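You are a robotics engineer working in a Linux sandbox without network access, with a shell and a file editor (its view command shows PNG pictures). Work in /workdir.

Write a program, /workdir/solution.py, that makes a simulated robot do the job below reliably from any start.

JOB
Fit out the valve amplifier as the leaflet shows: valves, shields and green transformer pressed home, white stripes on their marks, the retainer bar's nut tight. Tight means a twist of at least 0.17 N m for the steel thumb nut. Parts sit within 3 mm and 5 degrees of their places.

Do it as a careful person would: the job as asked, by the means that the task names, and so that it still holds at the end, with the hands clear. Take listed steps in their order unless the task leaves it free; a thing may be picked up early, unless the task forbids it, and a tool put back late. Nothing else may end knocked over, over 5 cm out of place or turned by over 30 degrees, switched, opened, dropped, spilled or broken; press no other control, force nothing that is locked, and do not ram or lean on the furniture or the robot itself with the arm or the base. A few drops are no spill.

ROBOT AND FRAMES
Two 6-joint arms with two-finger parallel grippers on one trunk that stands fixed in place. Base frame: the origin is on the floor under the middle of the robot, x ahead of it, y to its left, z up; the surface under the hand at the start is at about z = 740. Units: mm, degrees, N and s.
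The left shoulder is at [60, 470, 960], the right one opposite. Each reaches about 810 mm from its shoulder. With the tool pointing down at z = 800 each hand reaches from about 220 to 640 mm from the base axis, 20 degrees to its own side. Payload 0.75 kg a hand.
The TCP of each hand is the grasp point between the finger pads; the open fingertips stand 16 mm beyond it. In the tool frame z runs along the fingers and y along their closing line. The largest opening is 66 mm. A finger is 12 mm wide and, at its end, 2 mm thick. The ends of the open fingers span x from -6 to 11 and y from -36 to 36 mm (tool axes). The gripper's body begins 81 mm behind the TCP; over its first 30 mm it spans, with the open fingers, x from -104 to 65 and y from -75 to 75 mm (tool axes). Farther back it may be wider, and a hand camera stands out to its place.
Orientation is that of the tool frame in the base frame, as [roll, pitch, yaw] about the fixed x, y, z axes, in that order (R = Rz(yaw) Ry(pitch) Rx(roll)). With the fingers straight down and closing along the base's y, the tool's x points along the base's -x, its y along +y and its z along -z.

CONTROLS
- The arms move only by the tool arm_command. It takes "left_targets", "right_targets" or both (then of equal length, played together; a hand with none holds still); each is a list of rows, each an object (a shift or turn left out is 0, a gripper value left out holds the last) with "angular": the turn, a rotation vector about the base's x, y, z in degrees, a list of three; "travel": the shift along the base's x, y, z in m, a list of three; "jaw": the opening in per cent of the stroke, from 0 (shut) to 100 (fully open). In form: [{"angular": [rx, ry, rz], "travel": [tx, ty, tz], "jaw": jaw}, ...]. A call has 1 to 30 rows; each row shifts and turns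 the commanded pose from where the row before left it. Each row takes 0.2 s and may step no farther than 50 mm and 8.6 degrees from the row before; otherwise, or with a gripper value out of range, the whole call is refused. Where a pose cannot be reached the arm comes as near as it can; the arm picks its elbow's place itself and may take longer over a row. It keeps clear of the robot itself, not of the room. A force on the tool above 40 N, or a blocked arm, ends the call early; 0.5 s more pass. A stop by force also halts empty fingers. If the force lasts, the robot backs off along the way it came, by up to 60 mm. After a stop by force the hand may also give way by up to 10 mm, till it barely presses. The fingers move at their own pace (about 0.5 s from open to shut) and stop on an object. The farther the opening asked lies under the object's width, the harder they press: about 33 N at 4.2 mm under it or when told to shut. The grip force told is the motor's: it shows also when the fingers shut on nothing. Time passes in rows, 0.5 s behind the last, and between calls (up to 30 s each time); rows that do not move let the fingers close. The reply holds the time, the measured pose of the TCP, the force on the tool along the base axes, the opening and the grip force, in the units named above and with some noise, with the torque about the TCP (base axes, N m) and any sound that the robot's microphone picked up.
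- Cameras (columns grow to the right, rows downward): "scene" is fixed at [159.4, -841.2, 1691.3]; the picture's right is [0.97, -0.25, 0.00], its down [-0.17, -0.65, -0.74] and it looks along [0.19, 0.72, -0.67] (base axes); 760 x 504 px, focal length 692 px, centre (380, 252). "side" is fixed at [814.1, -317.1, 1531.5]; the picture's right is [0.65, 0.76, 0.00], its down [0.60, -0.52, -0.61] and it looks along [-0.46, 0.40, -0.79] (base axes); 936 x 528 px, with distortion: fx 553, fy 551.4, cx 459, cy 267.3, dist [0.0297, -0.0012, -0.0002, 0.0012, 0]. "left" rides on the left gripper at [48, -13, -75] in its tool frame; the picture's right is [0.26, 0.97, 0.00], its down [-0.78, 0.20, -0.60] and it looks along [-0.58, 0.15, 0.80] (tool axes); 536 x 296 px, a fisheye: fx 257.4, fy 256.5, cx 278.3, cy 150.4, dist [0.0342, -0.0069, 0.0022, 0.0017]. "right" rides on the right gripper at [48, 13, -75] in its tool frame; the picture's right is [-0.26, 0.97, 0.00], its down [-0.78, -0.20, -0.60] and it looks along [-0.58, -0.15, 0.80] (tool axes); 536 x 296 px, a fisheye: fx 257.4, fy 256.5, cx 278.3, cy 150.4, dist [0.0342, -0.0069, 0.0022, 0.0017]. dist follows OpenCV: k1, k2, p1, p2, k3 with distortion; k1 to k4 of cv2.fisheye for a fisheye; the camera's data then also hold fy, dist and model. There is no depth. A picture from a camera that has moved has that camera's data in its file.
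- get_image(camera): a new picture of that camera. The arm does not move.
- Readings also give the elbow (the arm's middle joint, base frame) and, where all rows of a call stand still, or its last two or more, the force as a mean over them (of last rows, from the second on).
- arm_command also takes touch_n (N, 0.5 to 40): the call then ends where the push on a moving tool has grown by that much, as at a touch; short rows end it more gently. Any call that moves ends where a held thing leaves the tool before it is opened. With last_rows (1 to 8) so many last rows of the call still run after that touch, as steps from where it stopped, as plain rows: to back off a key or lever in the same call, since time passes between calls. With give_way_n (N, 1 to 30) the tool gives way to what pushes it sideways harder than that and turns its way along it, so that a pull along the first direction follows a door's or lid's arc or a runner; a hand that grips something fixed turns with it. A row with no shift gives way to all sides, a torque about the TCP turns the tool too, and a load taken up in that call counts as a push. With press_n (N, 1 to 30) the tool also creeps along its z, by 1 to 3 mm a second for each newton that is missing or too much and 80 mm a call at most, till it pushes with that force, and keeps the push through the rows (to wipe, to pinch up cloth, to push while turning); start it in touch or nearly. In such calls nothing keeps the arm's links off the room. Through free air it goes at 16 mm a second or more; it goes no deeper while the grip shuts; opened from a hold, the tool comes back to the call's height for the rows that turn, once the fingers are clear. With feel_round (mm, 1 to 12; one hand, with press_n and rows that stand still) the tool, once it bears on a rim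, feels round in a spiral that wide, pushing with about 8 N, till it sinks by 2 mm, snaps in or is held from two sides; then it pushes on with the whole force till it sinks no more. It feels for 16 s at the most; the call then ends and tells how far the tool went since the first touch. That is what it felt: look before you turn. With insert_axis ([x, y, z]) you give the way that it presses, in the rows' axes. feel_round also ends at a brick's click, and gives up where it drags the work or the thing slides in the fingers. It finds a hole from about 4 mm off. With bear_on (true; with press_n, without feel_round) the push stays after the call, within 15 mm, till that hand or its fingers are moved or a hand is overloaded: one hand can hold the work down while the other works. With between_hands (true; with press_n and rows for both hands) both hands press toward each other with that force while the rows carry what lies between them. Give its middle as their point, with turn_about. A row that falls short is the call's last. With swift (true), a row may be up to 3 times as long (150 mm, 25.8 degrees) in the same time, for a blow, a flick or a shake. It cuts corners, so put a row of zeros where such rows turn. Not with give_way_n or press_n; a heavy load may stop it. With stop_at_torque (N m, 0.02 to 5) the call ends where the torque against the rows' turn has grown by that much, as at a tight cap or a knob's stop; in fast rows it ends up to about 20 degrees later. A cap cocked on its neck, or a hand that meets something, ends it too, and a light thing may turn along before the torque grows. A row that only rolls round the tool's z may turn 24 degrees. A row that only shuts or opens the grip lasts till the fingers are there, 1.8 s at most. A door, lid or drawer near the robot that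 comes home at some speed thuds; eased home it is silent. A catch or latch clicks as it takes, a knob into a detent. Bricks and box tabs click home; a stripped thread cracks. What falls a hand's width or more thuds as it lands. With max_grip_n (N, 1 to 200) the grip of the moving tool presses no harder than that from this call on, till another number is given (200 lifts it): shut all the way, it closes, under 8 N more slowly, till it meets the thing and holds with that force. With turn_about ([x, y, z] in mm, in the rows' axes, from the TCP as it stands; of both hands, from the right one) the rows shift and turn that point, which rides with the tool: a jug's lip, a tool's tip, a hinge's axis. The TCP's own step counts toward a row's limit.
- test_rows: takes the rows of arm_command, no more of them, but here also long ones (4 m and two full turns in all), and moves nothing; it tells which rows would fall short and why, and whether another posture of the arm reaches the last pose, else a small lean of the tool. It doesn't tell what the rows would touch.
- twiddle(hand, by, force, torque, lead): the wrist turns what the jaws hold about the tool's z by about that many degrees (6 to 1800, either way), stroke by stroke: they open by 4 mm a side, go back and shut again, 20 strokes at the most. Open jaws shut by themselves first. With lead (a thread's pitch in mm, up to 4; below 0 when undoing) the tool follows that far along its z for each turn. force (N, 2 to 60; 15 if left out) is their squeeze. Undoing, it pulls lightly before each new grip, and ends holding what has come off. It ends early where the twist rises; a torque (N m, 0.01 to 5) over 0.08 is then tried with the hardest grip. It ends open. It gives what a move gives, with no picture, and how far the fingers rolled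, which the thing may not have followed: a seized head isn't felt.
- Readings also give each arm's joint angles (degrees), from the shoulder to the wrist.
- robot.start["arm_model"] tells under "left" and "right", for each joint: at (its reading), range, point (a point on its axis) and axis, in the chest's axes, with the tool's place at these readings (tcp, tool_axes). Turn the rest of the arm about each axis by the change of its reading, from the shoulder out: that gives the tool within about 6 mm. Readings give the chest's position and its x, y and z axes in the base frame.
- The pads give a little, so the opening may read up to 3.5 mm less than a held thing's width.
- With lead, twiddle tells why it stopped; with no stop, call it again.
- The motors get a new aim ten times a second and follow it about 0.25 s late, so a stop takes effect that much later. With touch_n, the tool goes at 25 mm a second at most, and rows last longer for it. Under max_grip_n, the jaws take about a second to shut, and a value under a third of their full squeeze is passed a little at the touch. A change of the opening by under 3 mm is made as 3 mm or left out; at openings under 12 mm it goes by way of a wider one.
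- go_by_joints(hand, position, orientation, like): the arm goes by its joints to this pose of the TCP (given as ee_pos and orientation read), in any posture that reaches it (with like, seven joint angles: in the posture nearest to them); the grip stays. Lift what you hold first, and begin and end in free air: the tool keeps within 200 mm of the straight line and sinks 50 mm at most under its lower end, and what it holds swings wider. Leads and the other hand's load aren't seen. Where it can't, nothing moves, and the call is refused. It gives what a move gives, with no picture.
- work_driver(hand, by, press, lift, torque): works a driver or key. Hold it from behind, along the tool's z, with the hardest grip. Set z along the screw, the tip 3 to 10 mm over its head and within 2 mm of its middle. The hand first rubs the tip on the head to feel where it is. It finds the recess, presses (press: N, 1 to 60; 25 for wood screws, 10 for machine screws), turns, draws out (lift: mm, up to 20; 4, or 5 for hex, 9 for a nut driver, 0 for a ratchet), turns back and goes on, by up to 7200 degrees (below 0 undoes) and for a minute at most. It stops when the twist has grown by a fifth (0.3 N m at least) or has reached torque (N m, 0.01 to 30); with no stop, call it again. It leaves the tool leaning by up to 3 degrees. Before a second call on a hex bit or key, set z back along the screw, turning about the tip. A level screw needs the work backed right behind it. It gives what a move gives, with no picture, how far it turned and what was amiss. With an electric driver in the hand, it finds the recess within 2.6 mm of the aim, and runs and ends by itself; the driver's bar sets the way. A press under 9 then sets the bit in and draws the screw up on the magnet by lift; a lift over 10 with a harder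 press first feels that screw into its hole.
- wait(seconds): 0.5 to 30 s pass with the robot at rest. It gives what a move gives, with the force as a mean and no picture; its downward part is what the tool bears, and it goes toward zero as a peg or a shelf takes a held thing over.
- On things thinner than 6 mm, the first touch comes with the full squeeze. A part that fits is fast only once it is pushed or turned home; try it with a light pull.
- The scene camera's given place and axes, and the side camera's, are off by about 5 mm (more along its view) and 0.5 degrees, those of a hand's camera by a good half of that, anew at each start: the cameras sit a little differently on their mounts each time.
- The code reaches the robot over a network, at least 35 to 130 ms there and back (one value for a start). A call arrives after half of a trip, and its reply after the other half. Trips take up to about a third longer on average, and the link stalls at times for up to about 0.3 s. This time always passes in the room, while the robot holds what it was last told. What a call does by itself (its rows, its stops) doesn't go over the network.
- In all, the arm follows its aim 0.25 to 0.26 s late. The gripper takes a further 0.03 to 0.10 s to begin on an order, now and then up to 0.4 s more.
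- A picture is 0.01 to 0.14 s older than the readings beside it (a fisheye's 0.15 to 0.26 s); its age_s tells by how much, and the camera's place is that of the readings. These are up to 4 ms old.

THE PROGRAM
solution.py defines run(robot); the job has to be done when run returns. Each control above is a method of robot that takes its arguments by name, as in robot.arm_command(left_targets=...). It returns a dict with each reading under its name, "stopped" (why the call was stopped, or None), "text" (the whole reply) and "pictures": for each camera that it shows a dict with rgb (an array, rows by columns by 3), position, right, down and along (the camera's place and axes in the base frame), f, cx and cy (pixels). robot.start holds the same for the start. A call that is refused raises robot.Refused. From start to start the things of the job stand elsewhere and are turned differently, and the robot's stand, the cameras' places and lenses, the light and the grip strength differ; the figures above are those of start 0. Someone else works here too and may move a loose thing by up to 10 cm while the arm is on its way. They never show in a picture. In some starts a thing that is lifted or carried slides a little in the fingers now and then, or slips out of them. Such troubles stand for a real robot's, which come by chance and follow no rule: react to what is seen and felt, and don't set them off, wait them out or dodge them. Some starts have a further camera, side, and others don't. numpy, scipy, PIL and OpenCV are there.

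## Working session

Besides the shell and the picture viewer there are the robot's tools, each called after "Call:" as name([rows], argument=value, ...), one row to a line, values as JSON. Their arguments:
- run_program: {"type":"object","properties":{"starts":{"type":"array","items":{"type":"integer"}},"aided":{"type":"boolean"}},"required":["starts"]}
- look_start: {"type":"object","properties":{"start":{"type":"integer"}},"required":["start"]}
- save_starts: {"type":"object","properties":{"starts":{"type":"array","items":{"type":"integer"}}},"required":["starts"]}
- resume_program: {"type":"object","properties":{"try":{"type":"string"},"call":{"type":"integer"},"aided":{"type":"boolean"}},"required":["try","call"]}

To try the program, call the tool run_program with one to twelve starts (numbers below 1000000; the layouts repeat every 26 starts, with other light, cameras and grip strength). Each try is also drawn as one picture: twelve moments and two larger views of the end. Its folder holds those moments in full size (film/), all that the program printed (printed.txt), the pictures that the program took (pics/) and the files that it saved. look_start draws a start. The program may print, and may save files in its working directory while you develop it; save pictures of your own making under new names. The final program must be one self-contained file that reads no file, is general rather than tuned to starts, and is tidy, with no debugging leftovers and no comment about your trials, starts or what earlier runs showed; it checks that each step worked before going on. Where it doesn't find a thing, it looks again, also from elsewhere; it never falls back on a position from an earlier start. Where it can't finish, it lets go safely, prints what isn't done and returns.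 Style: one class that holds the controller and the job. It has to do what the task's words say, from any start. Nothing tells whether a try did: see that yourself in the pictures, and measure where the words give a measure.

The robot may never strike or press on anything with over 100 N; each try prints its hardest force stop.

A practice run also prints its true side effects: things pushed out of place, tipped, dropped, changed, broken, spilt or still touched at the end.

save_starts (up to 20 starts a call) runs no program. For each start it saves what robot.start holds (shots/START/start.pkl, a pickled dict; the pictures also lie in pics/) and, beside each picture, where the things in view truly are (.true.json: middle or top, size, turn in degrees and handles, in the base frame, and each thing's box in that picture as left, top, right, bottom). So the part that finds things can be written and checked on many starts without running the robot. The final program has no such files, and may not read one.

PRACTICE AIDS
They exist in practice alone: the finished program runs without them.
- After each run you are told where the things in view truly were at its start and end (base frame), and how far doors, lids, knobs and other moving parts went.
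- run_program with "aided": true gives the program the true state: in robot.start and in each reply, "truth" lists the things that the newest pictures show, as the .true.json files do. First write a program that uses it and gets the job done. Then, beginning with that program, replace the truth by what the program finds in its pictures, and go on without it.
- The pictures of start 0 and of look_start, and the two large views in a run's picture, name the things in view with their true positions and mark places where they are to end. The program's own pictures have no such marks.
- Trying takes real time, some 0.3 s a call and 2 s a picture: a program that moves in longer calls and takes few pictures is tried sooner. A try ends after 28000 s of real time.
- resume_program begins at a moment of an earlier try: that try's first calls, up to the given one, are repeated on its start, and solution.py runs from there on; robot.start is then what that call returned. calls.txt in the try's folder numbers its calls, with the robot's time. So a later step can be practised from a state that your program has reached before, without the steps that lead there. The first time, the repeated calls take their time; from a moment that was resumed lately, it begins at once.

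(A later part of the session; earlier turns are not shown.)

```bash
cd /workdir; cat src/20_see.py src/30_amp.py
```

```text
    # ---------------------------------------------------------------- pictures

    def look(self, arm):
        return self.make_view(arm, self.robot.get_image(camera=arm.side)["pictures"][arm.side])

    def make_view(self, arm, picture):
        left, _, right = np.linalg.svd(np.array([picture[key] for key in ("right", "down", "along")], float).T)
        place, axes = self.forward(arm, arm.joints)[:2]
        view = Record(arm=arm, joints=arm.joints.copy(), gap=arm.gap, rgb=picture["rgb"], layers={},
                      mount=((np.array(picture["position"], float) - place) @ axes, axes.T @ left @ right),
                      focal=np.array([picture["f"], picture.get("fy", picture["f"])]),
                      centre=np.array([picture["cx"], picture["cy"]]) - 0.5, lens=np.array(picture["dist"], float))
        arm.mount, arm.view = arm.mount or view.mount, view
        self.place_view(view)
        return view

    @staticmethod
    def mounted(arm, mount=None):
        """Place and axes of a hand's camera in its tool frame."""
        place, axes = mount or arm.mount
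        return place + axes @ arm.error[9:12], axes @ twist(arm.error[12:15])

    def place_view(self, view):
        view.tool = self.tool_pose(view.arm, view.joints)
        place, axes = self.mounted(view.arm, view.mount)
        view.place, view.axes = view.tool[0] + view.tool[1] @ place, view.tool[1] @ axes

    @staticmethod
    def project(view, points, pose=None):
        place, axes = pose or (view.place, view.axes)
        seen = ((points - place).reshape(-1, 3) @ axes).reshape(np.broadcast_shapes(np.shape(points), np.shape(place)))
        off_axis = np.hypot(seen[..., 0], seen[..., 1]) + 1e-9
        angle = np.arctan2(off_axis, seen[..., 2])
        square, k = np.minimum(angle * angle, 2.0), view.lens
        bent = angle * (1 + square * (k[0] + square * (k[1] + square * (k[2] + square * k[3]))))
        return seen[..., :2] * (bent / off_axis)[..., None] * view.focal + view.centre

    @staticmethod
    def rays(view, pixels):
        flat = (np.asarray(pixels, float) - view.centre) / view.focal
        angle = bent = np.linalg.norm(flat, axis=-1) + 1e-12
        for _ in range(6):
            square, k = angle * angle, view.lens
            angle = bent / (1 + square * (k[0] + square * (k[1] + square * (k[2] + square * k[3]))))
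        return np.concatenate([flat * (np.sin(angle) / bent)[..., None], np.cos(angle)[..., None]], -1) @ view.axes.T

    def on_level(self, view, pixels, height):
        rays = self.rays(view, pixels)
        return view.place + rays * ((height - view.place[2]) / np.minimum(rays[..., 2:], -0.05))

    @staticmethod
    def sample(image, pixels):
        """Reads a picture between its pixels; outside of it all is zero."""
        flat = np.clip(pixels, -9.0, 9999.0).astype(np.float32).reshape(-1, 2)
        padded = np.concatenate([flat, np.zeros((-len(flat) % 512 or 512, 2), np.float32)]).reshape(-1, 512, 2)
        values = cv2.remap(image, padded, None, cv2.INTER_LINEAR).reshape((-1,) + image.shape[2:])
        return values[:len(flat)].reshape(pixels.shape[:-1] + image.shape[2:])

    @staticmethod
    def finger_points(gap, sections=FINGER_SECTIONS):
        """Corners of both fingers' cross sections in the tool frame."""
        one = np.array([[x, gap / 2 + y, z] for z, x0, x1, y0, y1 in sections for x in (x0, x1) for y in (y0, y1)])
        return one, one * (1, -1, 1)

    def open_area(self, view):
        """One where the picture shows the room, zero on the fingers and outside of the lens."""
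        mask = np.ones(view.rgb.shape[:2], np.uint8)
        for finger in self.finger_points(view.gap):
            corners = self.project(view, finger, self.mounted(view.arm, view.mount))
            for first in range(0, len(corners) - 4, 4):
                cv2.fillConvexPoly(mask, cv2.convexHull(np.rint(corners[first:first + 8]).astype(np.int32)), 0)
        rows, columns = np.indices(mask.shape)
        mask[np.hypot(columns - view.centre[0], rows - view.centre[1]) > 1.04 * view.focal[0]] = 0
        return cv2.erode(mask, np.ones((5, 5), np.uint8), borderValue=0).astype(np.float32)

    def layer(self, view, name):
        """A picture's colour measures, with the table's grey taken as white of brightness one."""
        if name not in view.layers:
            if name == "open":
                value = self.open_area(view)
            elif name == "grey":
                value = self.table_colour(view)
            else:
                colour = cv2.GaussianBlur(view.rgb / self.layer(view, "grey"), (0, 0), 0.6)
                red, green, blue = cv2.split(colour)
                total = red + green + blue + 0.15
                value = {"light": lambda: total / 3.15,
                         "any": lambda: np.sqrt(colour + 0.05),
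                         "vivid": lambda: 3.0 * np.ptp(colour, axis=2) / total + np.maximum(0.6 - total / 3.15, 0.0),
                         "white": lambda: np.minimum(np.minimum(red, green), blue),
                         "red": lambda: 3.0 * (red - green - 1.5 * np.maximum(green - blue, 0.0)) / total,
                         "green": lambda: 3.0 * (green - red - np.maximum(blue - 0.8 * green, 0.0)) / total,
                         "warm": lambda: 3.0 * (red - blue) / total}[name]()
            view.layers[name] = value
        return view.layers[name]

    def table_colour(self, view):
        """The commonest greyish colour among the pixels that look at the bench."""
        rows, columns = np.mgrid[0:view.rgb.shape[0]:4, 0:view.rgb.shape[1]:4]
        spots = self.on_level(view, np.stack([columns, rows], -1), TABLE)
        colours = cv2.blur(view.rgb.astype(np.float32), (3, 3))[::4, ::4]
        usable = (self.layer(view, "open")[::4, ::4] > 0) & (np.ptp(colours, axis=2) < 0.36 * colours.max(2)) & (colours.max(2) > 50)
        bench = usable & (spots[..., 0] > 245) & (spots[..., 0] < 650) & (np.abs(spots[..., 1] - self.middle) < 215)
        if bench.sum() < 300:
            return view.arm.grey
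        colours = colours[bench]
        logs = np.log(colours)
        tint = np.column_stack([logs[:, 1] / 0.2, (logs[:, 0] - logs[:, 2]) / 0.05, (logs[:, 0] - logs[:, 1]) / 0.04])
        seeds = tint[::len(tint) // 60]
        alike = np.linalg.norm(tint - seeds[:, None], axis=2) < 1.2
        view.arm.grey = np.median(colours[alike[alike.sum(1).argmax()]], axis=0)
        return view.arm.grey

    def find_edges(self, image, pixels, normals, reach, least):
        """Along each normal, where the picture falls most steeply; and whether it does so clearly."""
        steps = np.arange(-reach - 1.0, reach + 1.01, 0.5)
        profile = self.sample(image, pixels[:, None] + steps[:, None] * normals[:, None])
        fall = profile[:, :-2] - profile[:, 2:]
        fall = fall if image.ndim == 2 else np.linalg.norm(fall, axis=2)
        steps = steps[1:-1]
        best = np.clip(np.argmax(fall * np.exp(-0.4 * (steps / reach) ** 2), axis=1), 1, len(steps) - 2)
        before, peak, after = (fall[np.arange(len(best)), best + shift] for shift in (-1, 0, 1))
        fine = np.clip(0.5 * (before - after) / np.minimum(before - 2 * peak + after, -1e-6), -1, 1)
        return pixels + normals * (steps[best] + 0.5 * fine)[:, None], (peak > least) & (peak >= 0.93 * np.maximum(before, after))

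    def trace(self, view, points, outward, name, least, reach, pose=None, masked=True):
        """Finds the edges that belong to outline points, on which a layer falls in the outward direction."""
        along, across = outward
        pixels = self.project(view, points, pose)
        tangents = unit(self.project(view, points + 0.1 * along, pose) - pixels)
        normals = tangents[:, ::-1] * (1, -1)
        normals *= np.sign(np.sum(normals * (self.project(view, points + 0.1 * across, pose) - pixels), axis=1))[:, None]
        image = self.layer(view, name.lstrip("-"))
        found, clear = self.find_edges(-image if name[0] == "-" else image, pixels, normals, reach, least)
        usable = self.layer(view, "open") if masked else np.ones(image.shape[:2], np.float32)
        shown = self.sample(usable, pixels) > 0.99
        return found, normals, clear & shown & (self.sample(usable, found + normals) > 0.99), shown

    def edge_misses(self, tracks, place, axes):
        """By how many pixels the outline points of a thing at this pose miss the edges found for them."""
        return np.concatenate([np.sum((self.project(view, place + points @ axes.T) - found) * normals, axis=1) for view, points, found, normals in tracks])

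    @staticmethod
    def adjust(misfit, start, mean, spread, noise, rounds=3):
        """Robust least squares with a prior; gives the values, the data's information and the misfits."""
        values = np.array(start, float)
        for _ in range(rounds):
            misses = misfit(values)
            slopes = np.column_stack([(misfit(values + step) - misses) / 0.01 for step in 0.01 * np.eye(len(values))])
            change = np.zeros(len(values))
            for _ in range(4):
                weights = 1.0 / (noise ** 2 + (misses + slopes @ change) ** 2 / 2.0)
                information = slopes.T @ (slopes * weights[:, None])
                change = np.linalg.solve(information + np.diag(spread ** -2.0), (mean - values) / spread ** 2 - slopes.T @ (weights * misses))
            values = values + change
        return values, information, misfit(values)

    # ---------------------------------------------------------------- the amplifier and the calibration

    def on_amp(self, x, y, z, amp=None):
        place, axes = amp or self.amp
        return place + axes @ (x, y, z - DECK)

    def amp_solids(self, amp=None):
        """Rows of x, y, yaw, half length, half width, corner radius and top."""
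        yaw = bearing((amp or self.amp)[1][:, 0])
        shapes = [((0, 1), *DECK_HALF, 0, DECK), (MAINS, *MAINS_HALF, 0, MAINS_TOP), (POST, 0, 0, 5.0, POST_SHOULDER), (POST, 0, 0, 3.0, POST_TOP)]
        shapes += [(spot, 0, 0, RINGS[kind][1], RIM) for kind, spots in SOCKETS.items() for spot in spots]
        return np.array([[*self.on_amp(*spot, DECK, amp)[:2], yaw, *rest] for spot, *rest in shapes])

    @staticmethod
    def distance(points, solids):
        """From each point to the nearest of the solids, which all stand on the bench."""
        xs, ys, zs = np.moveaxis(points, -1, 0).astype(np.float32, order="C")
        nearest = np.full(xs.shape, 99.0, np.float32)
        for x, y, yaw, half_x, half_y, radius, top in np.array(solids).tolist():
            dx, dy, above = xs - x, ys - y, zs - top
            if half_x or half_y:
                cos, sin = compass(yaw)[:2].tolist()
                dx, dy = np.abs(dx * cos + dy * sin) - half_x, np.abs(dy * cos - dx * sin) - half_y
                aside = np.sqrt(np.maximum(dx, 0) ** 2 + np.maximum(dy, 0) ** 2) + np.minimum(np.maximum(dx, dy), 0) - radius
            else:
                aside = np.sqrt(dx * dx + dy * dy) - radius
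            outside = np.sqrt(np.maximum(aside, 0) ** 2 + np.maximum(above, 0) ** 2)
            nearest = np.minimum(nearest, outside + np.minimum(np.maximum(aside, above), 0))
        return nearest

    @staticmethod
    def in_sight(eye, points, solids, margin=0.5):
        """Whether the line from each point to the eye clears the solids."""
        way = unit(eye - points)
        start, clear = points + 7.0 * way, np.ones(len(points), bool)
        for x, y, yaw, half_x, half_y, radius, top in solids:
            length = (top + margin - start[:, 2]) / np.maximum(way[:, 2], 0.05)
            origin, ahead = (start - (x, y, 0.0)) @ spin(2, yaw)[:, :2], way @ spin(2, yaw)[:, :2] + 1e-9
            if half_x or half_y:
                half = (np.array([half_x, half_y]) + radius + margin) * np.sign(ahead)
                enter, leave = (-half - origin) / ahead, (half - origin) / ahead
                clear &= np.maximum(np.maximum(*enter.T), 0.0) > np.minimum(np.minimum(*leave.T), length)
            else:
                nearest = np.clip(-np.sum(origin * ahead, axis=1) / np.sum(ahead * ahead, axis=1), 0.0, length)
                clear &= (length < 0.0) | (np.hypot(*(origin + nearest[:, None] * ahead).T) > radius + margin)
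        return clear

    @staticmethod
    def segment(start, end, count, across):
        start, end = np.array(start, float), np.array(end, float)
        points = start + np.linspace(0.12, 0.88, count)[:, None] * (end - start)
        return points, np.tile(unit(end - start), (count, 1)), np.tile(np.array(across, float), (count, 1))

    @staticmethod
    def circle(centre, radius, count, outward=1.0):
        angles = np.arange(count) * 360.0 / count
        return np.array(centre, float) + radius * compass(angles), compass(angles + 90.0), outward * compass(angles)

    def amp_outline(self, eye):
        """Edges of the bare amplifier about the middle of its deck: points, along, outward, layer, least fall."""
        edges = []
        for kind, spots in SOCKETS.items():
            for x, y in spots:
                inner, outer = RINGS[kind]
                edges.append((*self.circle((x, y, RIM - DECK), outer, 20), "white", 0.1))
                edges.append((*self.circle((x, y, RIM - DECK), inner, 14, -1.0), "white", 0.1))
                for side in (-1, 1) if kind != "small" else ():
                    edges.append((*self.segment((x + 2.5 * side, y - 25, 0.2), (x + 2.5 * side, y - 35, 0.2), 4, (side, 0, 0)), "white", 0.1))
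        for out in ((1, 0, 0), (-1, 0, 0), (0, 1, 0), (0, -1, 0)):
            middle, half = np.append(DECK_HALF, 0) * out + (0, 1, -1.8), np.append(DECK_HALF, 0) * (1 - np.abs(out))
            facing = (eye - middle) @ out
            if facing < 0:
                edges.append((*self.segment(middle - 1.2 * half, middle + 1.2 * half, int(half.sum() / 3), out), "red", 0.08))
            elif facing > 25:
                middle = middle - 1.7 * np.array(out) - 2.1 * UP
                edges.append((*self.segment(middle - 1.2 * half, middle + 1.2 * half, int(half.sum() / 3), out), "light", 0.02))
        return edges

    def landmarks(self, view, amp):
        """The edges of the amplifier and of its fitted parts that nothing hides from a camera."""
        place, axes = amp
        eye, groups, visible = (view.place - place) @ axes, [], []
        groups.append((None, self.amp_outline(eye)))
        for part in self.parts:
            if part.home and part.kind in ("green", "large", "shield"):
                foot = np.append(part.home, SHAPES[part.kind].home - DECK)
                groups.append((part, [(points[exposed] + foot, along[exposed], across[exposed], name, 0.05) for (points, along, across, exposed), (_, name, _, slack)
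                                      in zip(self.outline(part.kind, eye - foot), LOOKS[part.kind]) if slack < 0.5]))
        for owner, edges in groups:
            others = [part.solid for part in self.parts if part is not view.arm.holds and not (owner and part.home == owner.home)]
            solids = np.vstack([self.amp_solids(amp)[1:], *others])
            for points, along, across, name, least in edges:
                free = self.in_sight(view.place, place + points @ axes.T, solids, 1.0)
                visible += [(points[free], along[free], across[free], name, least)] * int(free.any())
        return visible

    def sight_amp(self, views, amp, spread, reaches):
        """Fits the amplifier's pose to some pictures, starting from a guess."""
        def posed(values):
            return amp[0] + values[:3], twist(values[3:]) @ amp[1]

        values, outlines = np.zeros(6), [self.landmarks(view, amp) for view in views]
        for reach in reaches:
            place, axes = posed(values)
            tracks, expected = [], 0
            for view, edges in zip(views, outlines):
                traces = [self.trace(view, place + points @ axes.T, (along @ axes.T, across @ axes.T), name, least, reach)
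                          for points, along, across, name, least in edges]
                found, normals, clear, shown = (np.concatenate(column) for column in zip(*traces))
                tracks.append((view, np.vstack([edge[0] for edge in edges])[clear], found[clear], normals[clear]))
                expected += np.sum(shown)
            values, information, misses = self.adjust(lambda values: self.edge_misses(tracks, *posed(values)),
                                                      values, np.zeros(6), np.repeat(spread, 3), 0.25 * reach, 2)
        count = np.sum(np.abs(misses) < 1.0)
        return Record(view=views[0], amp=posed(values), information=information, share=count / max(expected, 20), count=count)

    def level_map(self, view, name, height, xs, ys):
        """A layer as it would lie on a level, rows along x and columns along y, and where it is seen."""
        pixels = self.project(view, self.grid(xs, ys, height))
        return self.sample(self.layer(view, name), pixels), self.sample(self.layer(view, "open"), pixels)

    def search_amp(self, views, yaws=range(0, 360, 4)):
        """The best match of the amplifier's plan anywhere on the bench."""
        xs, ys, near = np.arange(200.0, 800.0, 3.0), np.arange(-450.0, 450.0, 3.0), np.arange(-150.0, 151.0, 3.0)
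        maps = np.zeros((len(xs), len(ys), 3), np.float32)
        for view in views:
            for index, (name, height, level, gain) in enumerate((("red", DECK, 0.3, 5.0), ("white", RIM, 1.1, 4.0), ("light", DECK + 20, 0.45, 6.0))):
                values, seen = self.level_map(view, name, height, xs, ys)
                maps[..., index] += np.clip((values - level) * gain, -1, 1) * seen
        best = (-np.inf, None)
        for yaw in yaws:
            local = np.stack(np.meshgrid(near, near, indexing="ij"), -1) @ spin(2, yaw)[:2, :2]
            beyond = np.max(np.abs(local) - DECK_HALF, axis=-1)
            mains = np.max(np.abs(local - MAINS) - MAINS_HALF, axis=-1) < 0
            plan = np.zeros(local.shape[:2] + (3,), np.float32)
            plan[..., 0] = (beyond < 0) * ~mains - 1.5 * ((beyond > 0) & (beyond < 15))
            plan[..., 2] = -1.0 * mains
            for kind, spots in SOCKETS.items():
                for spot in spots:
                    off = np.linalg.norm(local - spot, axis=-1) - RINGS[kind][1]
                    plan[off < 0, 0] = -1.0
                    plan[(off < 0) & (off > -6), 1] = 2.0
            _, score, _, (column, row) = cv2.minMaxLoc(cv2.matchTemplate(maps, plan, cv2.TM_CCORR))
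            if score > best[0]:
                best = (score, (np.array([xs[row] + 150.0, ys[column] + 150.0, DECK]), spin(2, yaw)))
        return best[1]

    def sight_fingers(self, view):
        """Information on how the camera sits on the hand, from the outline of the open fingertips."""
        edges = []
        for side in (1, -1):
            corners = (FINGER_OUTLINE + (0, view.gap / 2, 0)) * (1, side, 1)
            edges += [self.segment(corners[0], corners[1], 10, (1, 0, 0)), self.segment(corners[2], corners[3], 6, (0, -side, 1)),
                      self.segment(corners[3], corners[4], 10, (-1, -side, 0))]
        points, along, across = (np.vstack(column) for column in zip(*edges))
        place, axes = view.mount

        def posed(values):
            return place + axes @ values[:3], axes @ twist(values[3:])

        shifts = np.stack(np.meshgrid(np.arange(-7.0, 8), np.arange(-7.0, 8), np.arange(-12.0, 13, 2)), -1).reshape(-1, 3)
        normals = unit(self.project(view, points + across, view.mount) - self.project(view, points, view.mount))
        pixels = self.project(view, points - (shifts @ axes.T)[:, None], view.mount)
        light = np.log(self.layer(view, "light") + 0.1)
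        contrast = np.clip(self.sample(light, pixels + 2 * normals) - self.sample(light, pixels - 2 * normals), -0.5, 0.8)
        values = np.append(shifts[contrast.sum(1).argmax()], np.zeros(3))
        for reach in (4, 2):
            found, normals, clear, _ = self.trace(view, points, (along, across), "-light", 0.05, reach, posed(values), False)
            values, information, misses = self.adjust(lambda values: np.sum((self.project(view, points, posed(values)) - found) * normals, axis=1) * clear,
                                                      values, np.zeros(6), np.array([2, 2, 4, 0.25, 0.25, 0.25]), 0.3)
        if np.sum(clear & (np.abs(misses) < 0.6)) >= 32:
            view.arm.tips.append((values, information))
            view.arm.error[9:] = values if len(view.arm.tips) == 1 else view.arm.error[9:]
            view.layers.pop("open")
            self.place_view(view)

    @staticmethod
    def whitener(information, floor):
        """Matrix that turns a misfit into standard deviations, for data that also have this floor of noise."""
        return np.linalg.inv(np.linalg.cholesky(np.linalg.inv(information + 1e-6 * np.eye(6)) + np.diag(np.square(floor))))

    def add_sighting(self, sighting):
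        view = sighting.view
        sighting.relative = ((sighting.amp[0] - view.place) @ view.axes, view.axes.T @ sighting.amp[1])
        sighting.weight = self.whitener(sighting.information, np.repeat([0.5, 0.12], 3))
        self.sightings.append(sighting)

    def calibrate(self):
        """Solves for the errors of both arms and the amplifier's pose from all sightings."""
        arms = list(self.arms.values())
        tips = [(arm, values, self.whitener(information, np.repeat([0.3, 0.1], 3))) for arm in arms for values, information in arm.tips]

        def misfit(values):
            arms[0].error, arms[1].error = values[:15].copy(), values[15:30].copy()
            self.amp = (np.append(values[30:32], DECK), spin(2, values[32]))
            misses = [weight @ (arm.error[9:] - seen) for arm, seen, weight in tips]
            for sighting in self.sightings:
                view = sighting.view
                self.place_view(view)
                place, axes = view.place + view.axes @ sighting.relative[0], view.axes @ sighting.relative[1]
                misses.append(sighting.weight @ np.append(place - self.amp[0], np.degrees(cv2.Rodrigues(axes @ self.amp[1].T)[0])))
            return np.concatenate(misses)

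        start = np.concatenate([arms[0].error, arms[1].error, self.amp[0][:2], [bearing(self.amp[1][:, 0])]])
        spread = np.concatenate([[0.8, 0.8, 0.8, 3, 3, 3, 1.5, 1.5, 1.5, 2, 2, 4, 0.25, 0.25, 0.25]] * 2 + [[100, 100, 30]])
        return self.adjust(misfit, start, np.append(np.zeros(30), start[30:]), spread, 1.0, 2)[2]
```

```bash
cd /workdir; cat src/35_parts.py src/40_survey.py
```

```text
    # ---------------------------------------------------------------- finding the parts

    @staticmethod
    def outline(kind, eye):
        """For each piece of a thing seen from `eye`: outline points, the ways along and out, and which are exposed."""
        ahead = unit(LOOKS[kind][0][0].mean(0) - eye)
        aside = unit(np.cross(ahead, (0.01, 0.02, 1.0)))
        basis = np.column_stack([aside, np.cross(ahead, aside)])

        def flat(points):
            return (100.0 * (points - eye) @ basis / ((points - eye) @ ahead)[:, None]).astype(np.float32)

        hulls = [points[cv2.convexHull(flat(points), returnPoints=False)[:, 0]] for points, *_ in LOOKS[kind]]
        edges = []
        for hull, (_, name, count, _) in zip(hulls, LOOKS[kind]):
            loop = np.vstack([hull, hull[:1]])
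            run = np.append(0.0, np.cumsum(np.linalg.norm(np.diff(flat(loop), axis=0), axis=1)))
            stops = (np.arange(count) + 0.5) * run[-1] / count
            points = np.column_stack([np.interp(stops, run, column) for column in loop.T])
            along = unit(np.diff(loop, axis=0))[np.searchsorted(run, stops) - 1]
            across = unit(np.cross(along, points - eye))
            across *= np.sign(np.sum(across * (points - hull.mean(0)), axis=1))[:, None]
            exposed = np.full(count, np.ptp(hull[:, 2]) > 0.1 or unit(eye - hull.mean(0))[2] > 0.25)
            for other, look in zip(hulls, LOOKS[kind]):
                if other is not hull and look[1] == name != "any":
                    exposed &= [cv2.pointPolygonTest(flat(other), spot, True) < 0.0 for spot in flat(points + 1.5 * across).tolist()]
            edges.append((points, along, across, exposed))
        return edges

    def showing(self, views, point):
        """The views that have a point near enough and within their open area."""
        return [view for view in views if np.linalg.norm(view.place - point) < 480.0 and self.sample(self.layer(view, "open"), self.project(view, point[None]))[0] > 0.99]

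    def consensus(self, views, name, points, share=0.5):
        """A quantile of what the views show of a layer at each point; infinite where none sees it."""
        values = np.full((len(views),) + points.shape[:-1], np.inf, np.float32)
        for row, view in zip(values, views):
            pixels = self.project(view, points)
            seen = (self.sample(self.layer(view, "open"), pixels) > 0.99) & (np.linalg.norm(points - view.place, axis=-1) < 480.0)
            row[seen] = self.sample(self.layer(view, name), pixels[seen])
        values.sort(0)
        ranks = np.rint(share * np.maximum(np.isfinite(values).sum(0) - 1, 0)).astype(int)
        return np.take_along_axis(values, ranks[None], 0)[0]

    def match(self, views, kind, feet, frames, grain, solids):
        """How clearly the outline of a thing shows in the views at each of these poses."""
        middle = UP * np.vstack([look[0] for look in LOOKS[kind]])[:, 2].max() / 2
        slopes = np.arange(-85.0, 90.0, 10.0) if kind not in ("bar", "rack") else np.full(18, 89.0)
        if kind not in self.outlines:
            self.outlines[kind] = [self.outline(kind, middle + 300.0 * spin(1, -slope)[:, 0]) for slope in slopes]
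        middles = feet + frames @ middle
        total, weight = np.zeros(len(feet)), np.full(len(feet), 0.5)
        for view in views:
            far = np.linalg.norm(middles - view.place, axis=1)
            seen = np.flatnonzero((self.sample(self.layer(view, "open"), self.project(view, middles)) > 0.99) & (far < 480.0))
            seen = seen[self.in_sight(view.place, middles[seen], solids)]
            eyes = unit(np.einsum("ni,nij->nj", view.place - middles[seen], frames[seen]))
            bins = np.minimum(np.degrees(np.arcsin(eyes[:, 2])) // 10 + 9, 17).astype(int)
            facing = frames[seen] @ spin(2, bearing(eyes) * (slopes[0] < 0))
            score, count = np.zeros(len(seen)), np.zeros(len(seen))
            for index, (_, name, _, _) in enumerate(LOOKS[kind]):
                points, _, across, exposed = (np.array(column)[:, ::2] for column in zip(*(edges[index] for edges in self.outlines[kind])))
                pairs = np.concatenate([points - grain * across, points + grain * across], 1)[bins]
                pixels = self.project(view, feet[seen, None] + pairs @ np.swapaxes(facing, 1, 2))
                inside, outside = np.split(self.sample(self.layer(view, name.lstrip("-")), pixels), 2, 1)
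                step = np.linalg.norm(inside - outside, axis=2) - 0.05 if name == "any" else (inside - outside) * (-1 if name[0] == "-" else 1)
                usable = exposed[bins] & np.logical_and(*np.split(self.sample(self.layer(view, "open"), pixels) > 0.99, 2, 1))
                score += np.sum(np.clip(step / 0.3, -1.0, 1.0) * usable, axis=1)
                count += usable.sum(1)
            trust = (300.0 / far[seen]) ** 2 / 25.0
            total[seen] += trust * score
            weight[seen] += trust * count
        return total / weight

    def fit(self, views, kind, foot, frame, spread, reaches=(5, 3, 2), pivot=0.0, solids=None, basis=np.eye(3)):
        """Fits a thing's pose to its edges, from a guess that may be off by `spread` (shifts along a basis, turns about a pivot)."""
        centre, pieces = foot + frame @ (pivot * UP if np.ndim(pivot) == 0 else pivot), np.eye(len(LOOKS[kind]))

        def posed(values):
            turn = twist(basis @ values[3:6])
            return centre + basis @ values[:3] + turn @ (foot - centre), turn @ frame

        values, spread = np.zeros(6 + len(pieces)), np.append(spread, np.full(len(pieces), 0.5))
        for reach in reaches:
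            place, axes = posed(values)
            tracks, swells, expected = [], [], 0
            for view in views:
                scale = view.focal[0] / np.linalg.norm(place + axes @ LOOKS[kind][0][0].mean(0) - view.place)
                for (points, along, across, exposed), (_, name, _, slack), piece in zip(self.outline(kind, (view.place - place) @ axes), LOOKS[kind], pieces):
                    spots, weight = place + points @ axes.T, 1.0 / np.hypot(1.0, 2.0 * slack * scale)
                    found, normals, clear, shown = self.trace(view, spots, (along @ axes.T, across @ axes.T), name, 0.035, reach + round(slack * scale))
                    if solids is not None:
                        exposed = exposed & self.in_sight(view.place, spots, solids)
                    if kind in STRIPES:
                        exposed = exposed & ((np.abs(bearing(points)) > 40.0) | (np.abs(along[:, 2]) < 0.7))
                    use = clear & exposed
                    expected += np.sum(shown & exposed)
                    tracks.append((view, points[use], found[use], weight * normals[use]))
                    swells.append(np.tile(weight * scale * piece, (use.sum(), 1)))
            swells = np.vstack(swells)
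            values, _, misses = self.adjust(lambda values: self.edge_misses(tracks, *posed(values)) + swells @ values[6:],
                                            values, 0.0 * values, spread / 2.0, 0.25 * reach, 2)
        foot, frame = posed(values)
        return Record(foot=foot, frame=frame, share=np.sum(np.abs(misses) < 1.0) / max(expected, 20), change=values)

    @staticmethod
    def grid(xs, ys, height):
        return np.stack([*np.meshgrid(xs, ys, indexing="ij"), np.full((len(xs), len(ys)), height)], -1)

    def find_bench(self, views):
        """Finds the bay between the two tapes, the bench's front edge and the foot of the leaflet."""
        xs, ys = np.arange(200.0, 800.0, 3.0), self.amp[0][1] + np.arange(-480.0, 400.0, 2.0)
        light = np.minimum(self.consensus(views, "light", self.grid(xs, ys, TABLE)), 2.0)
        ridge = np.clip(light - np.maximum(np.roll(light, 6, 1), np.roll(light, -6, 1)), 0.0, 0.2)[(xs > 290) & (xs < 650)].mean(0)
        pairs = np.interp(ys - BAY_HALF, ys, ridge) + np.interp(ys + BAY_HALF, ys, ridge)
        self.middle = ys[np.argmax(pairs * (np.abs(ys - self.amp[0][1]) < 170.0))]
        bay = light[:, np.abs(ys - self.middle) < 170.0]
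        self.front = xs[np.argmax(np.mean(np.abs(bay - 1.0) < 0.22, axis=1) > 0.5)]
        paper = (np.mean(bay > 1.15, axis=1) > 0.3) & (xs > 600.0)
        self.back = xs[paper.argmax()] - 4.0 if paper.any() else 740.0

    def home_in(self, views, kind, foot, frame, step, count, solids):
        """The best match among the poses a few steps aside of this one."""
        tell, steps = TELLTALES[kind][0], step * np.arange(-count, count + 1.0)
        turns = np.arange(-15.0, 16.0, 5.0) if frame[2, 2] < 0.7 else np.arange(-4.0, 5.0, 2.0) if kind == "bar" else np.zeros(1)
        frames = np.tile(spin(2, turns) @ frame, (len(steps) ** 2, 1, 1))
        feet = np.repeat(self.grid(steps, steps, 0.0).reshape(-1, 3), len(turns), axis=0) + foot + tell * (frame[:, 2] - frames[:, :, 2])
        best = self.match(views, kind, feet, frames, max(step, 2.0), solids).argmax()
        return feet[best], frames[best]

    def refine(self, views, kind, foot, frame, step, count, spread, reaches, solids):
        """A thing's pose and score from a guess that may be some steps off; one that lies is also tried end for end."""
        guesses, fits = [(foot, frame)], []
        if count and frame[2, 2] < 0.7:
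            guesses.append((foot + (SHAPES[kind].height + 5.0) * frame[:, 2], spin(2, 180.0) @ frame))
        for guess in guesses:
            fit = self.fit(views, kind, *(self.home_in(views, kind, *guess, step, count, solids) if count else guess), spread, reaches, TELLTALES[kind][0], solids)
            fit.score = self.match(views, kind, fit.foot[None], fit.frame[None], 2.0 if len(views) > 2 else 1.5, solids)[0] + fit.share / 2
            fits.append(fit)
        return max(fits, key=lambda fit: fit.score)

    def new_part(self, kind, foot, frame, score):
        part = Record(kind=kind, score=score, seat=None, home=None, others=None, doubt=np.inf, looked=np.zeros(360), moves=0, misses=0, tried=[], turned=0.0)
        part.foot, part.frame, part.inside, part.gripped = foot, frame, (foot, frame), (foot, frame)
        part.solid = self.solid_of(kind, foot, frame) if kind in SHAPES else None
        return part

    def candidates(self, views, kind, xs, ys, lying, solids):
        """The best few poses of a kind of thing over a patch of the bench, standing or lying."""
        tell, name, least, grain = TELLTALES[kind]
        if lying:
            levels, frames = [TABLE + SHAPES[kind].radius], spin(2, np.arange(0.0, 360.0, 20.0)) @ spin(1, 90.0)
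        else:
            levels = [TABLE + tell + lift for lift in {"bar": [12.0], "shield": [0.0], "nut": [0.0], "rack": [0.0]}.get(kind, [0.0, 12.5])]
            frames = spin(2, np.arange(0.0, 180.0, 6.0) if kind in ("bar", "rack") else np.zeros(1))
        step = grain * (1.5 if lying else 1.0)
        cells = np.array([self.grid(np.arange(*xs, step), np.arange(*ys, step), level) for level in levels])
        values = np.nan_to_num(self.consensus(views, name.lstrip("-"), cells), posinf=float(name[0] == "-"))
        if name[0] == "-":
            values = np.minimum(ndimage.grey_closing(values, (1, 13, 13)), 1.0 if kind in ("small", "large") else 1.3) - values
        elif kind in ("bar", "rack"):
            values = ndimage.uniform_filter(values, (1, 7, 7))
        cells = cells[(values > least) & (np.minimum(self.distance(cells, solids), self.beside(cells)) > (6.0 if lying else 0.0))]
        frames = np.tile(frames, (len(cells), 1, 1))
        cells = np.repeat(cells, len(frames) // max(len(cells), 1), axis=0)
        feet = cells - tell * frames[:, :, 2]
        scores, found = self.match(views, kind, feet, frames, grain, solids), []
        while len(found) < 3 + 2 * COUNTS.get(kind, 0) and scores.max(initial=0.0) > 0.12:
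            best = scores.argmax()
            scores[np.hypot(*(cells - cells[best]).T[:2]) < 6.0 * grain] = 0.0
            how = (4, (3, 3, 2, 2, 2, 5), (2, 2)) if lying else (2, (8, 8, 8, 0.2, 0.2, 8), (3, 2))
            fit = self.refine(self.showing(views, cells[best]), kind, feet[best], frames[best], step / 2.5, *how, solids)
            found.append(self.new_part(kind, fit.foot, fit.frame, fit.score))
        return found

    def find_parts(self, views, xs, ys):
        """Adds the parts that are still unaccounted for, as far as they show on this patch of the bench."""
        for kind in ("bar", "green", "large", "shield", "small", "nut"):
            missing = COUNTS[kind] - sum(part.kind == kind for part in self.parts)
            if not missing:
                continue
            solids = self.solids()
            found = self.candidates(views, kind, xs, ys, False, solids)
            if kind == "small" or kind in ("green", "large") and sum(part.score > 0.9 for part in found) < missing:
                found += self.candidates(views, kind, xs, ys, True, solids)
            for part in sorted(found, key=lambda part: -part.score):
                axis = part.foot + np.linspace(0.45, 0.9, 5)[:, None] * SHAPES[kind].height * part.frame[:, 2]
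                apart = self.distance(axis, self.solids()).min() > min(SHAPES[kind].radius, 12.0) - (8.0 if self.lies(part) else 4.0)
                if missing and apart and part.score > (0.7 if kind == "nut" else 0.55):
                    self.parts.append(part)
                    missing -= 1
            for view in views:
                view.layers = {name: view.layers[name] for name in ("open", "grey") if name in view.layers}

    def find_fixtures(self, views):
        """Finds the rack, and how high the things of the neighbouring bays stand."""
        racks = self.candidates(views, "rack", (self.front + 50.0, self.back - 50.0), (self.middle - 220.0, self.middle + 220.0), False, self.amp_solids())
        for rack in sorted((rack for rack in racks if rack.score > 0.55), key=lambda rack: -rack.score)[:1]:
            self.fixtures.append(np.array([*rack.foot[:2], bearing(rack.frame[:, 0]), 105.0, 55.0, 0.0, TABLE + 22.0]))
        xs, ys, zs = (FIELD_LOW[axis] + FIELD_STEP * np.arange(FIELD_SIZE[axis]) for axis in range(3))
        beside = np.abs(np.abs(ys - self.middle) - BAY_HALF - 110.0) < 90.0
        taken = np.zeros(FIELD_SIZE, bool)
        taken[:, beside, 0] = ((xs > self.front + 10.0) & (xs < self.back))[:, None]
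        for level in np.flatnonzero(zs < TABLE + 110.0)[1:]:
            cells = self.grid(xs, ys[beside], zs[level])[taken[:, beside, level - 1]]
            stays = np.zeros(taken[:, beside, level].shape, bool)
            stays[taken[:, beside, level - 1]] = self.consensus(views, "vivid", cells, 0.2) > 0.3
            taken[:, beside, level] = ndimage.binary_opening(stays, np.ones((3, 3)))
        taken[..., 0] = False
        self.field = (ndimage.distance_transform_edt(~taken) * FIELD_STEP - FIELD_STEP / 2).astype(np.float32)

    def beside(self, points):
        """From each point to the things of the neighbouring bays."""
        cells = np.clip(np.rint((points - FIELD_LOW) / FIELD_STEP), 0, np.array(FIELD_SIZE) - 1).astype(np.int16)
        return self.field[cells[..., 0], cells[..., 1], cells[..., 2]]

    def stripe_signs(self, views, kind, foot, frame, solids=()):
        """For each degree round a keyed part's own axes: how much it looks like the stripe, and how well it is seen."""
        angles = np.arange(360.0)
        total, weight = np.zeros(360), np.zeros(360)
        for view in views:
            for radii, heights, flank, square in STRIPES[kind]:
                points = foot + (np.array(radii)[..., None] * compass(angles)[:, None] + np.array(heights)[..., None] * UP) @ frame.T
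                normals = (compass(angles) if np.ndim(heights) else np.tile(UP, (360, 1))) @ frame.T
                pixels, middles = self.project(view, points), points.mean(1)
                facing = np.sum(normals * unit((view.place - middles) @ (np.eye(3) - np.ndim(heights) * np.outer(frame[:, 2], frame[:, 2]))), axis=1)
                shade = self.sample(self.layer(view, "white" if kind == "large" else "green"), pixels) * (1.0 if kind == "large" else -1.0)
                inside = ndimage.uniform_filter1d(shade, 7, axis=0, mode="wrap")
                ridge = np.quantile(inside - np.maximum(np.roll(shade, flank, 0), np.roll(shade, -flank, 0)), 0.35, axis=1)
                width = np.linalg.norm(np.roll(pixels, 6, 0) - np.roll(pixels, -6, 0), axis=2).mean(1)
                seen = (self.sample(self.layer(view, "open"), pixels).min(1) > 0.99) & (facing > square) & self.in_sight(view.place, middles, solids)
                trust = seen * np.clip(width / 6.0 - 0.25, 0.0, 1.0) * np.clip(np.linalg.norm(pixels[:, 0] - pixels[:, -1], axis=1) / 12.0, 0.0, 1.0)
                total += trust * np.clip(ridge, -0.05, 0.3)
                weight += trust
        return total, weight

    # ---------------------------------------------------------------- the survey

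    def park(self, arm):
        self.follow(arm, self.swing(arm, self.joints_for(arm, np.array([370.0, -430.0 * arm.sign, 1080.0]), attitude(0.0, 10.0))))

    def viewpoint(self, arm, target, heading, lean, distance, off=20.0):
        """Joint angles from which the camera has the target above the fingers, leaning no more than needed."""
        outward = bearing(target - arm.shoulder)
        for share in np.linspace(0.0, 1.0, 21):
            axes = attitude(heading + share * wrap(outward - heading), lean + share * (45.0 - lean))
            place = target - axes @ (distance * spin(1, -off)[:, 2] + (48.0, 0.0, -75.0))
            place[2] = max(place[2], 950.0)
            if self.inverse(arm, place, axes)[1] < 565.0:
                return self.joints_for(arm, place, axes)
        return None

    def visit(self, arm, target, *how):
        joints = self.viewpoint(arm, np.array(target, float), *how)
        if joints is None:
            return []
        self.follow(arm, self.swing(arm, joints), rest=2)
        return [self.look(arm)]

    def sweep(self, arm, turn=0.0):
        """Views of this arm's half of the bench."""
        views = []
        for row, (y, heading) in enumerate(((215.0, 15.0), (90.0, 40.0), (-35.0, 20.0))):
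            for x in (290.0, 400.0, 510.0, 630.0)[::-1 if row % 2 else 1]:
                views += self.visit(arm, (x, -y * arm.sign, TABLE), (heading + turn) * arm.sign, -12.0, 310.0)
        return views

    def circle_round(self, arm, target):
        """Views of one place from four sides."""
        outward, views = bearing(target - arm.shoulder), []
        for turn, lean, distance in ((55, -10, 270), (15, 35, 240), (-35, 25, 250), (-60, -10, 270)):
            views += self.visit(arm, target, outward - turn * arm.sign, lean, distance, 24.0)
        return views

    def survey(self):
        """Looks the bench over with both hands, finds the amplifier and calibrates the arms on it."""
        views = []
        self.park(self.arms["right"])
        for arm in self.arms.values():
            own = self.sweep(arm)
            for view in own[::4]:
                self.sight_fingers(view)
            self.amp = self.search_amp(own)
            own += self.circle_round(arm, self.amp[0])
            self.park(arm)
            for view in own:
                self.place_view(view)
                guess = self.search_amp([view], bearing(self.amp[1][:, 0]) + np.arange(-8.0, 9.0, 4.0))
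                sighting = self.sight_amp([view], guess, (10, 3), (6, 3, 2, 1.5))
                if sighting.share > 0.75 and sighting.count > 100 and np.linalg.norm(sighting.amp[0] - self.amp[0]) < 45:
                    self.add_sighting(sighting)
                view.layers.clear()
            views += own
        if not self.sightings:
            raise Trouble("the amplifier was not found")
        self.calibrate()
        self.calibrate()
        for view in views:
            self.place_view(view)
        return views

    def follow_amp(self, views):
        """Finds the amplifier again, in case it has been moved, and with it the parts that sit in it."""
        views = sorted(views, key=lambda view: np.linalg.norm(self.project(view, self.amp[0]) - (view.centre[0], 90.0)))[:10]
        best = max((self.sight_amp(views, guess, (10, 3), (7, 4, 2, 1.5)) for guess in (self.amp, self.search_amp(views))), key=lambda found: found.share)
        if best.share > 0.45 and np.linalg.norm(best.amp[0] - self.amp[0]) + np.linalg.norm(untwist(best.amp[1] @ self.amp[1].T)) > 4.0:
            old, self.amp = self.amp, (np.append(best.amp[0][:2], DECK), spin(2, bearing(best.amp[1][:, 0])))
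            turn = self.amp[1] @ old[1].T
            for part in self.parts:
                if part.seat:
                    self.put_at(part, self.amp[0] + turn @ (part.foot - old[0]), turn @ part.frame)

    def find_loose(self, views):
        """Adds the missing parts that these views show, and reads their stripes; a part that stands high may hide the nut."""
        known = len(self.parts)
        self.find_parts(views, (self.front + 5.0, self.back - 10.0), (self.middle - 290.0, self.middle + 290.0))
        for part in self.parts[known:]:
            self.read_stripe(part, self.showing(views, part.foot + TELLTALES[part.kind][0] * part.frame[:, 2]), self.solids(part))
        for part in sorted(self.loose(), key=lambda part: -part.foot[2]):
            perched = part.kind != "bar" and not self.lies(part) and part.foot[2] > TABLE + 9.0 and self.distance(part.foot[None], self.fixtures)[0] > 0.0
            if perched and not any(other.kind == "nut" for other in self.parts):
                self.parts.append(self.new_part("nut", np.append(part.foot[:2], TABLE), np.eye(3), 0.0))

    def look_again(self):
        """Looks the bench over anew, each time from other sides, for what has moved or is missing."""
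        views, self.rounds = [], self.rounds + 1
        for arm in self.arms.values():
            self.retire(arm)
        for arm in (arm for arm in self.arms.values() if not arm.holds):
            self.set_jaw(arm, STROKE)
            views += self.sweep(arm, (0.0, -25.0, 25.0)[self.rounds % 3])
            for place in self.lost:
                views += self.circle_round(arm, np.append(place[:2], TABLE + 20.0))
            self.park(arm)
        self.lost = []
        self.follow_amp(views)
        for part in self.loose():
            near = self.showing(views, part.foot + TELLTALES[part.kind][0] * part.frame[:, 2])
            if all(part is not arm.holds for arm in self.arms.values()) and len(near) > 2 and not self.confirm(part, near, 3):
                self.parts = [other for other in self.parts if other is not part]
        self.find_loose(views)
```

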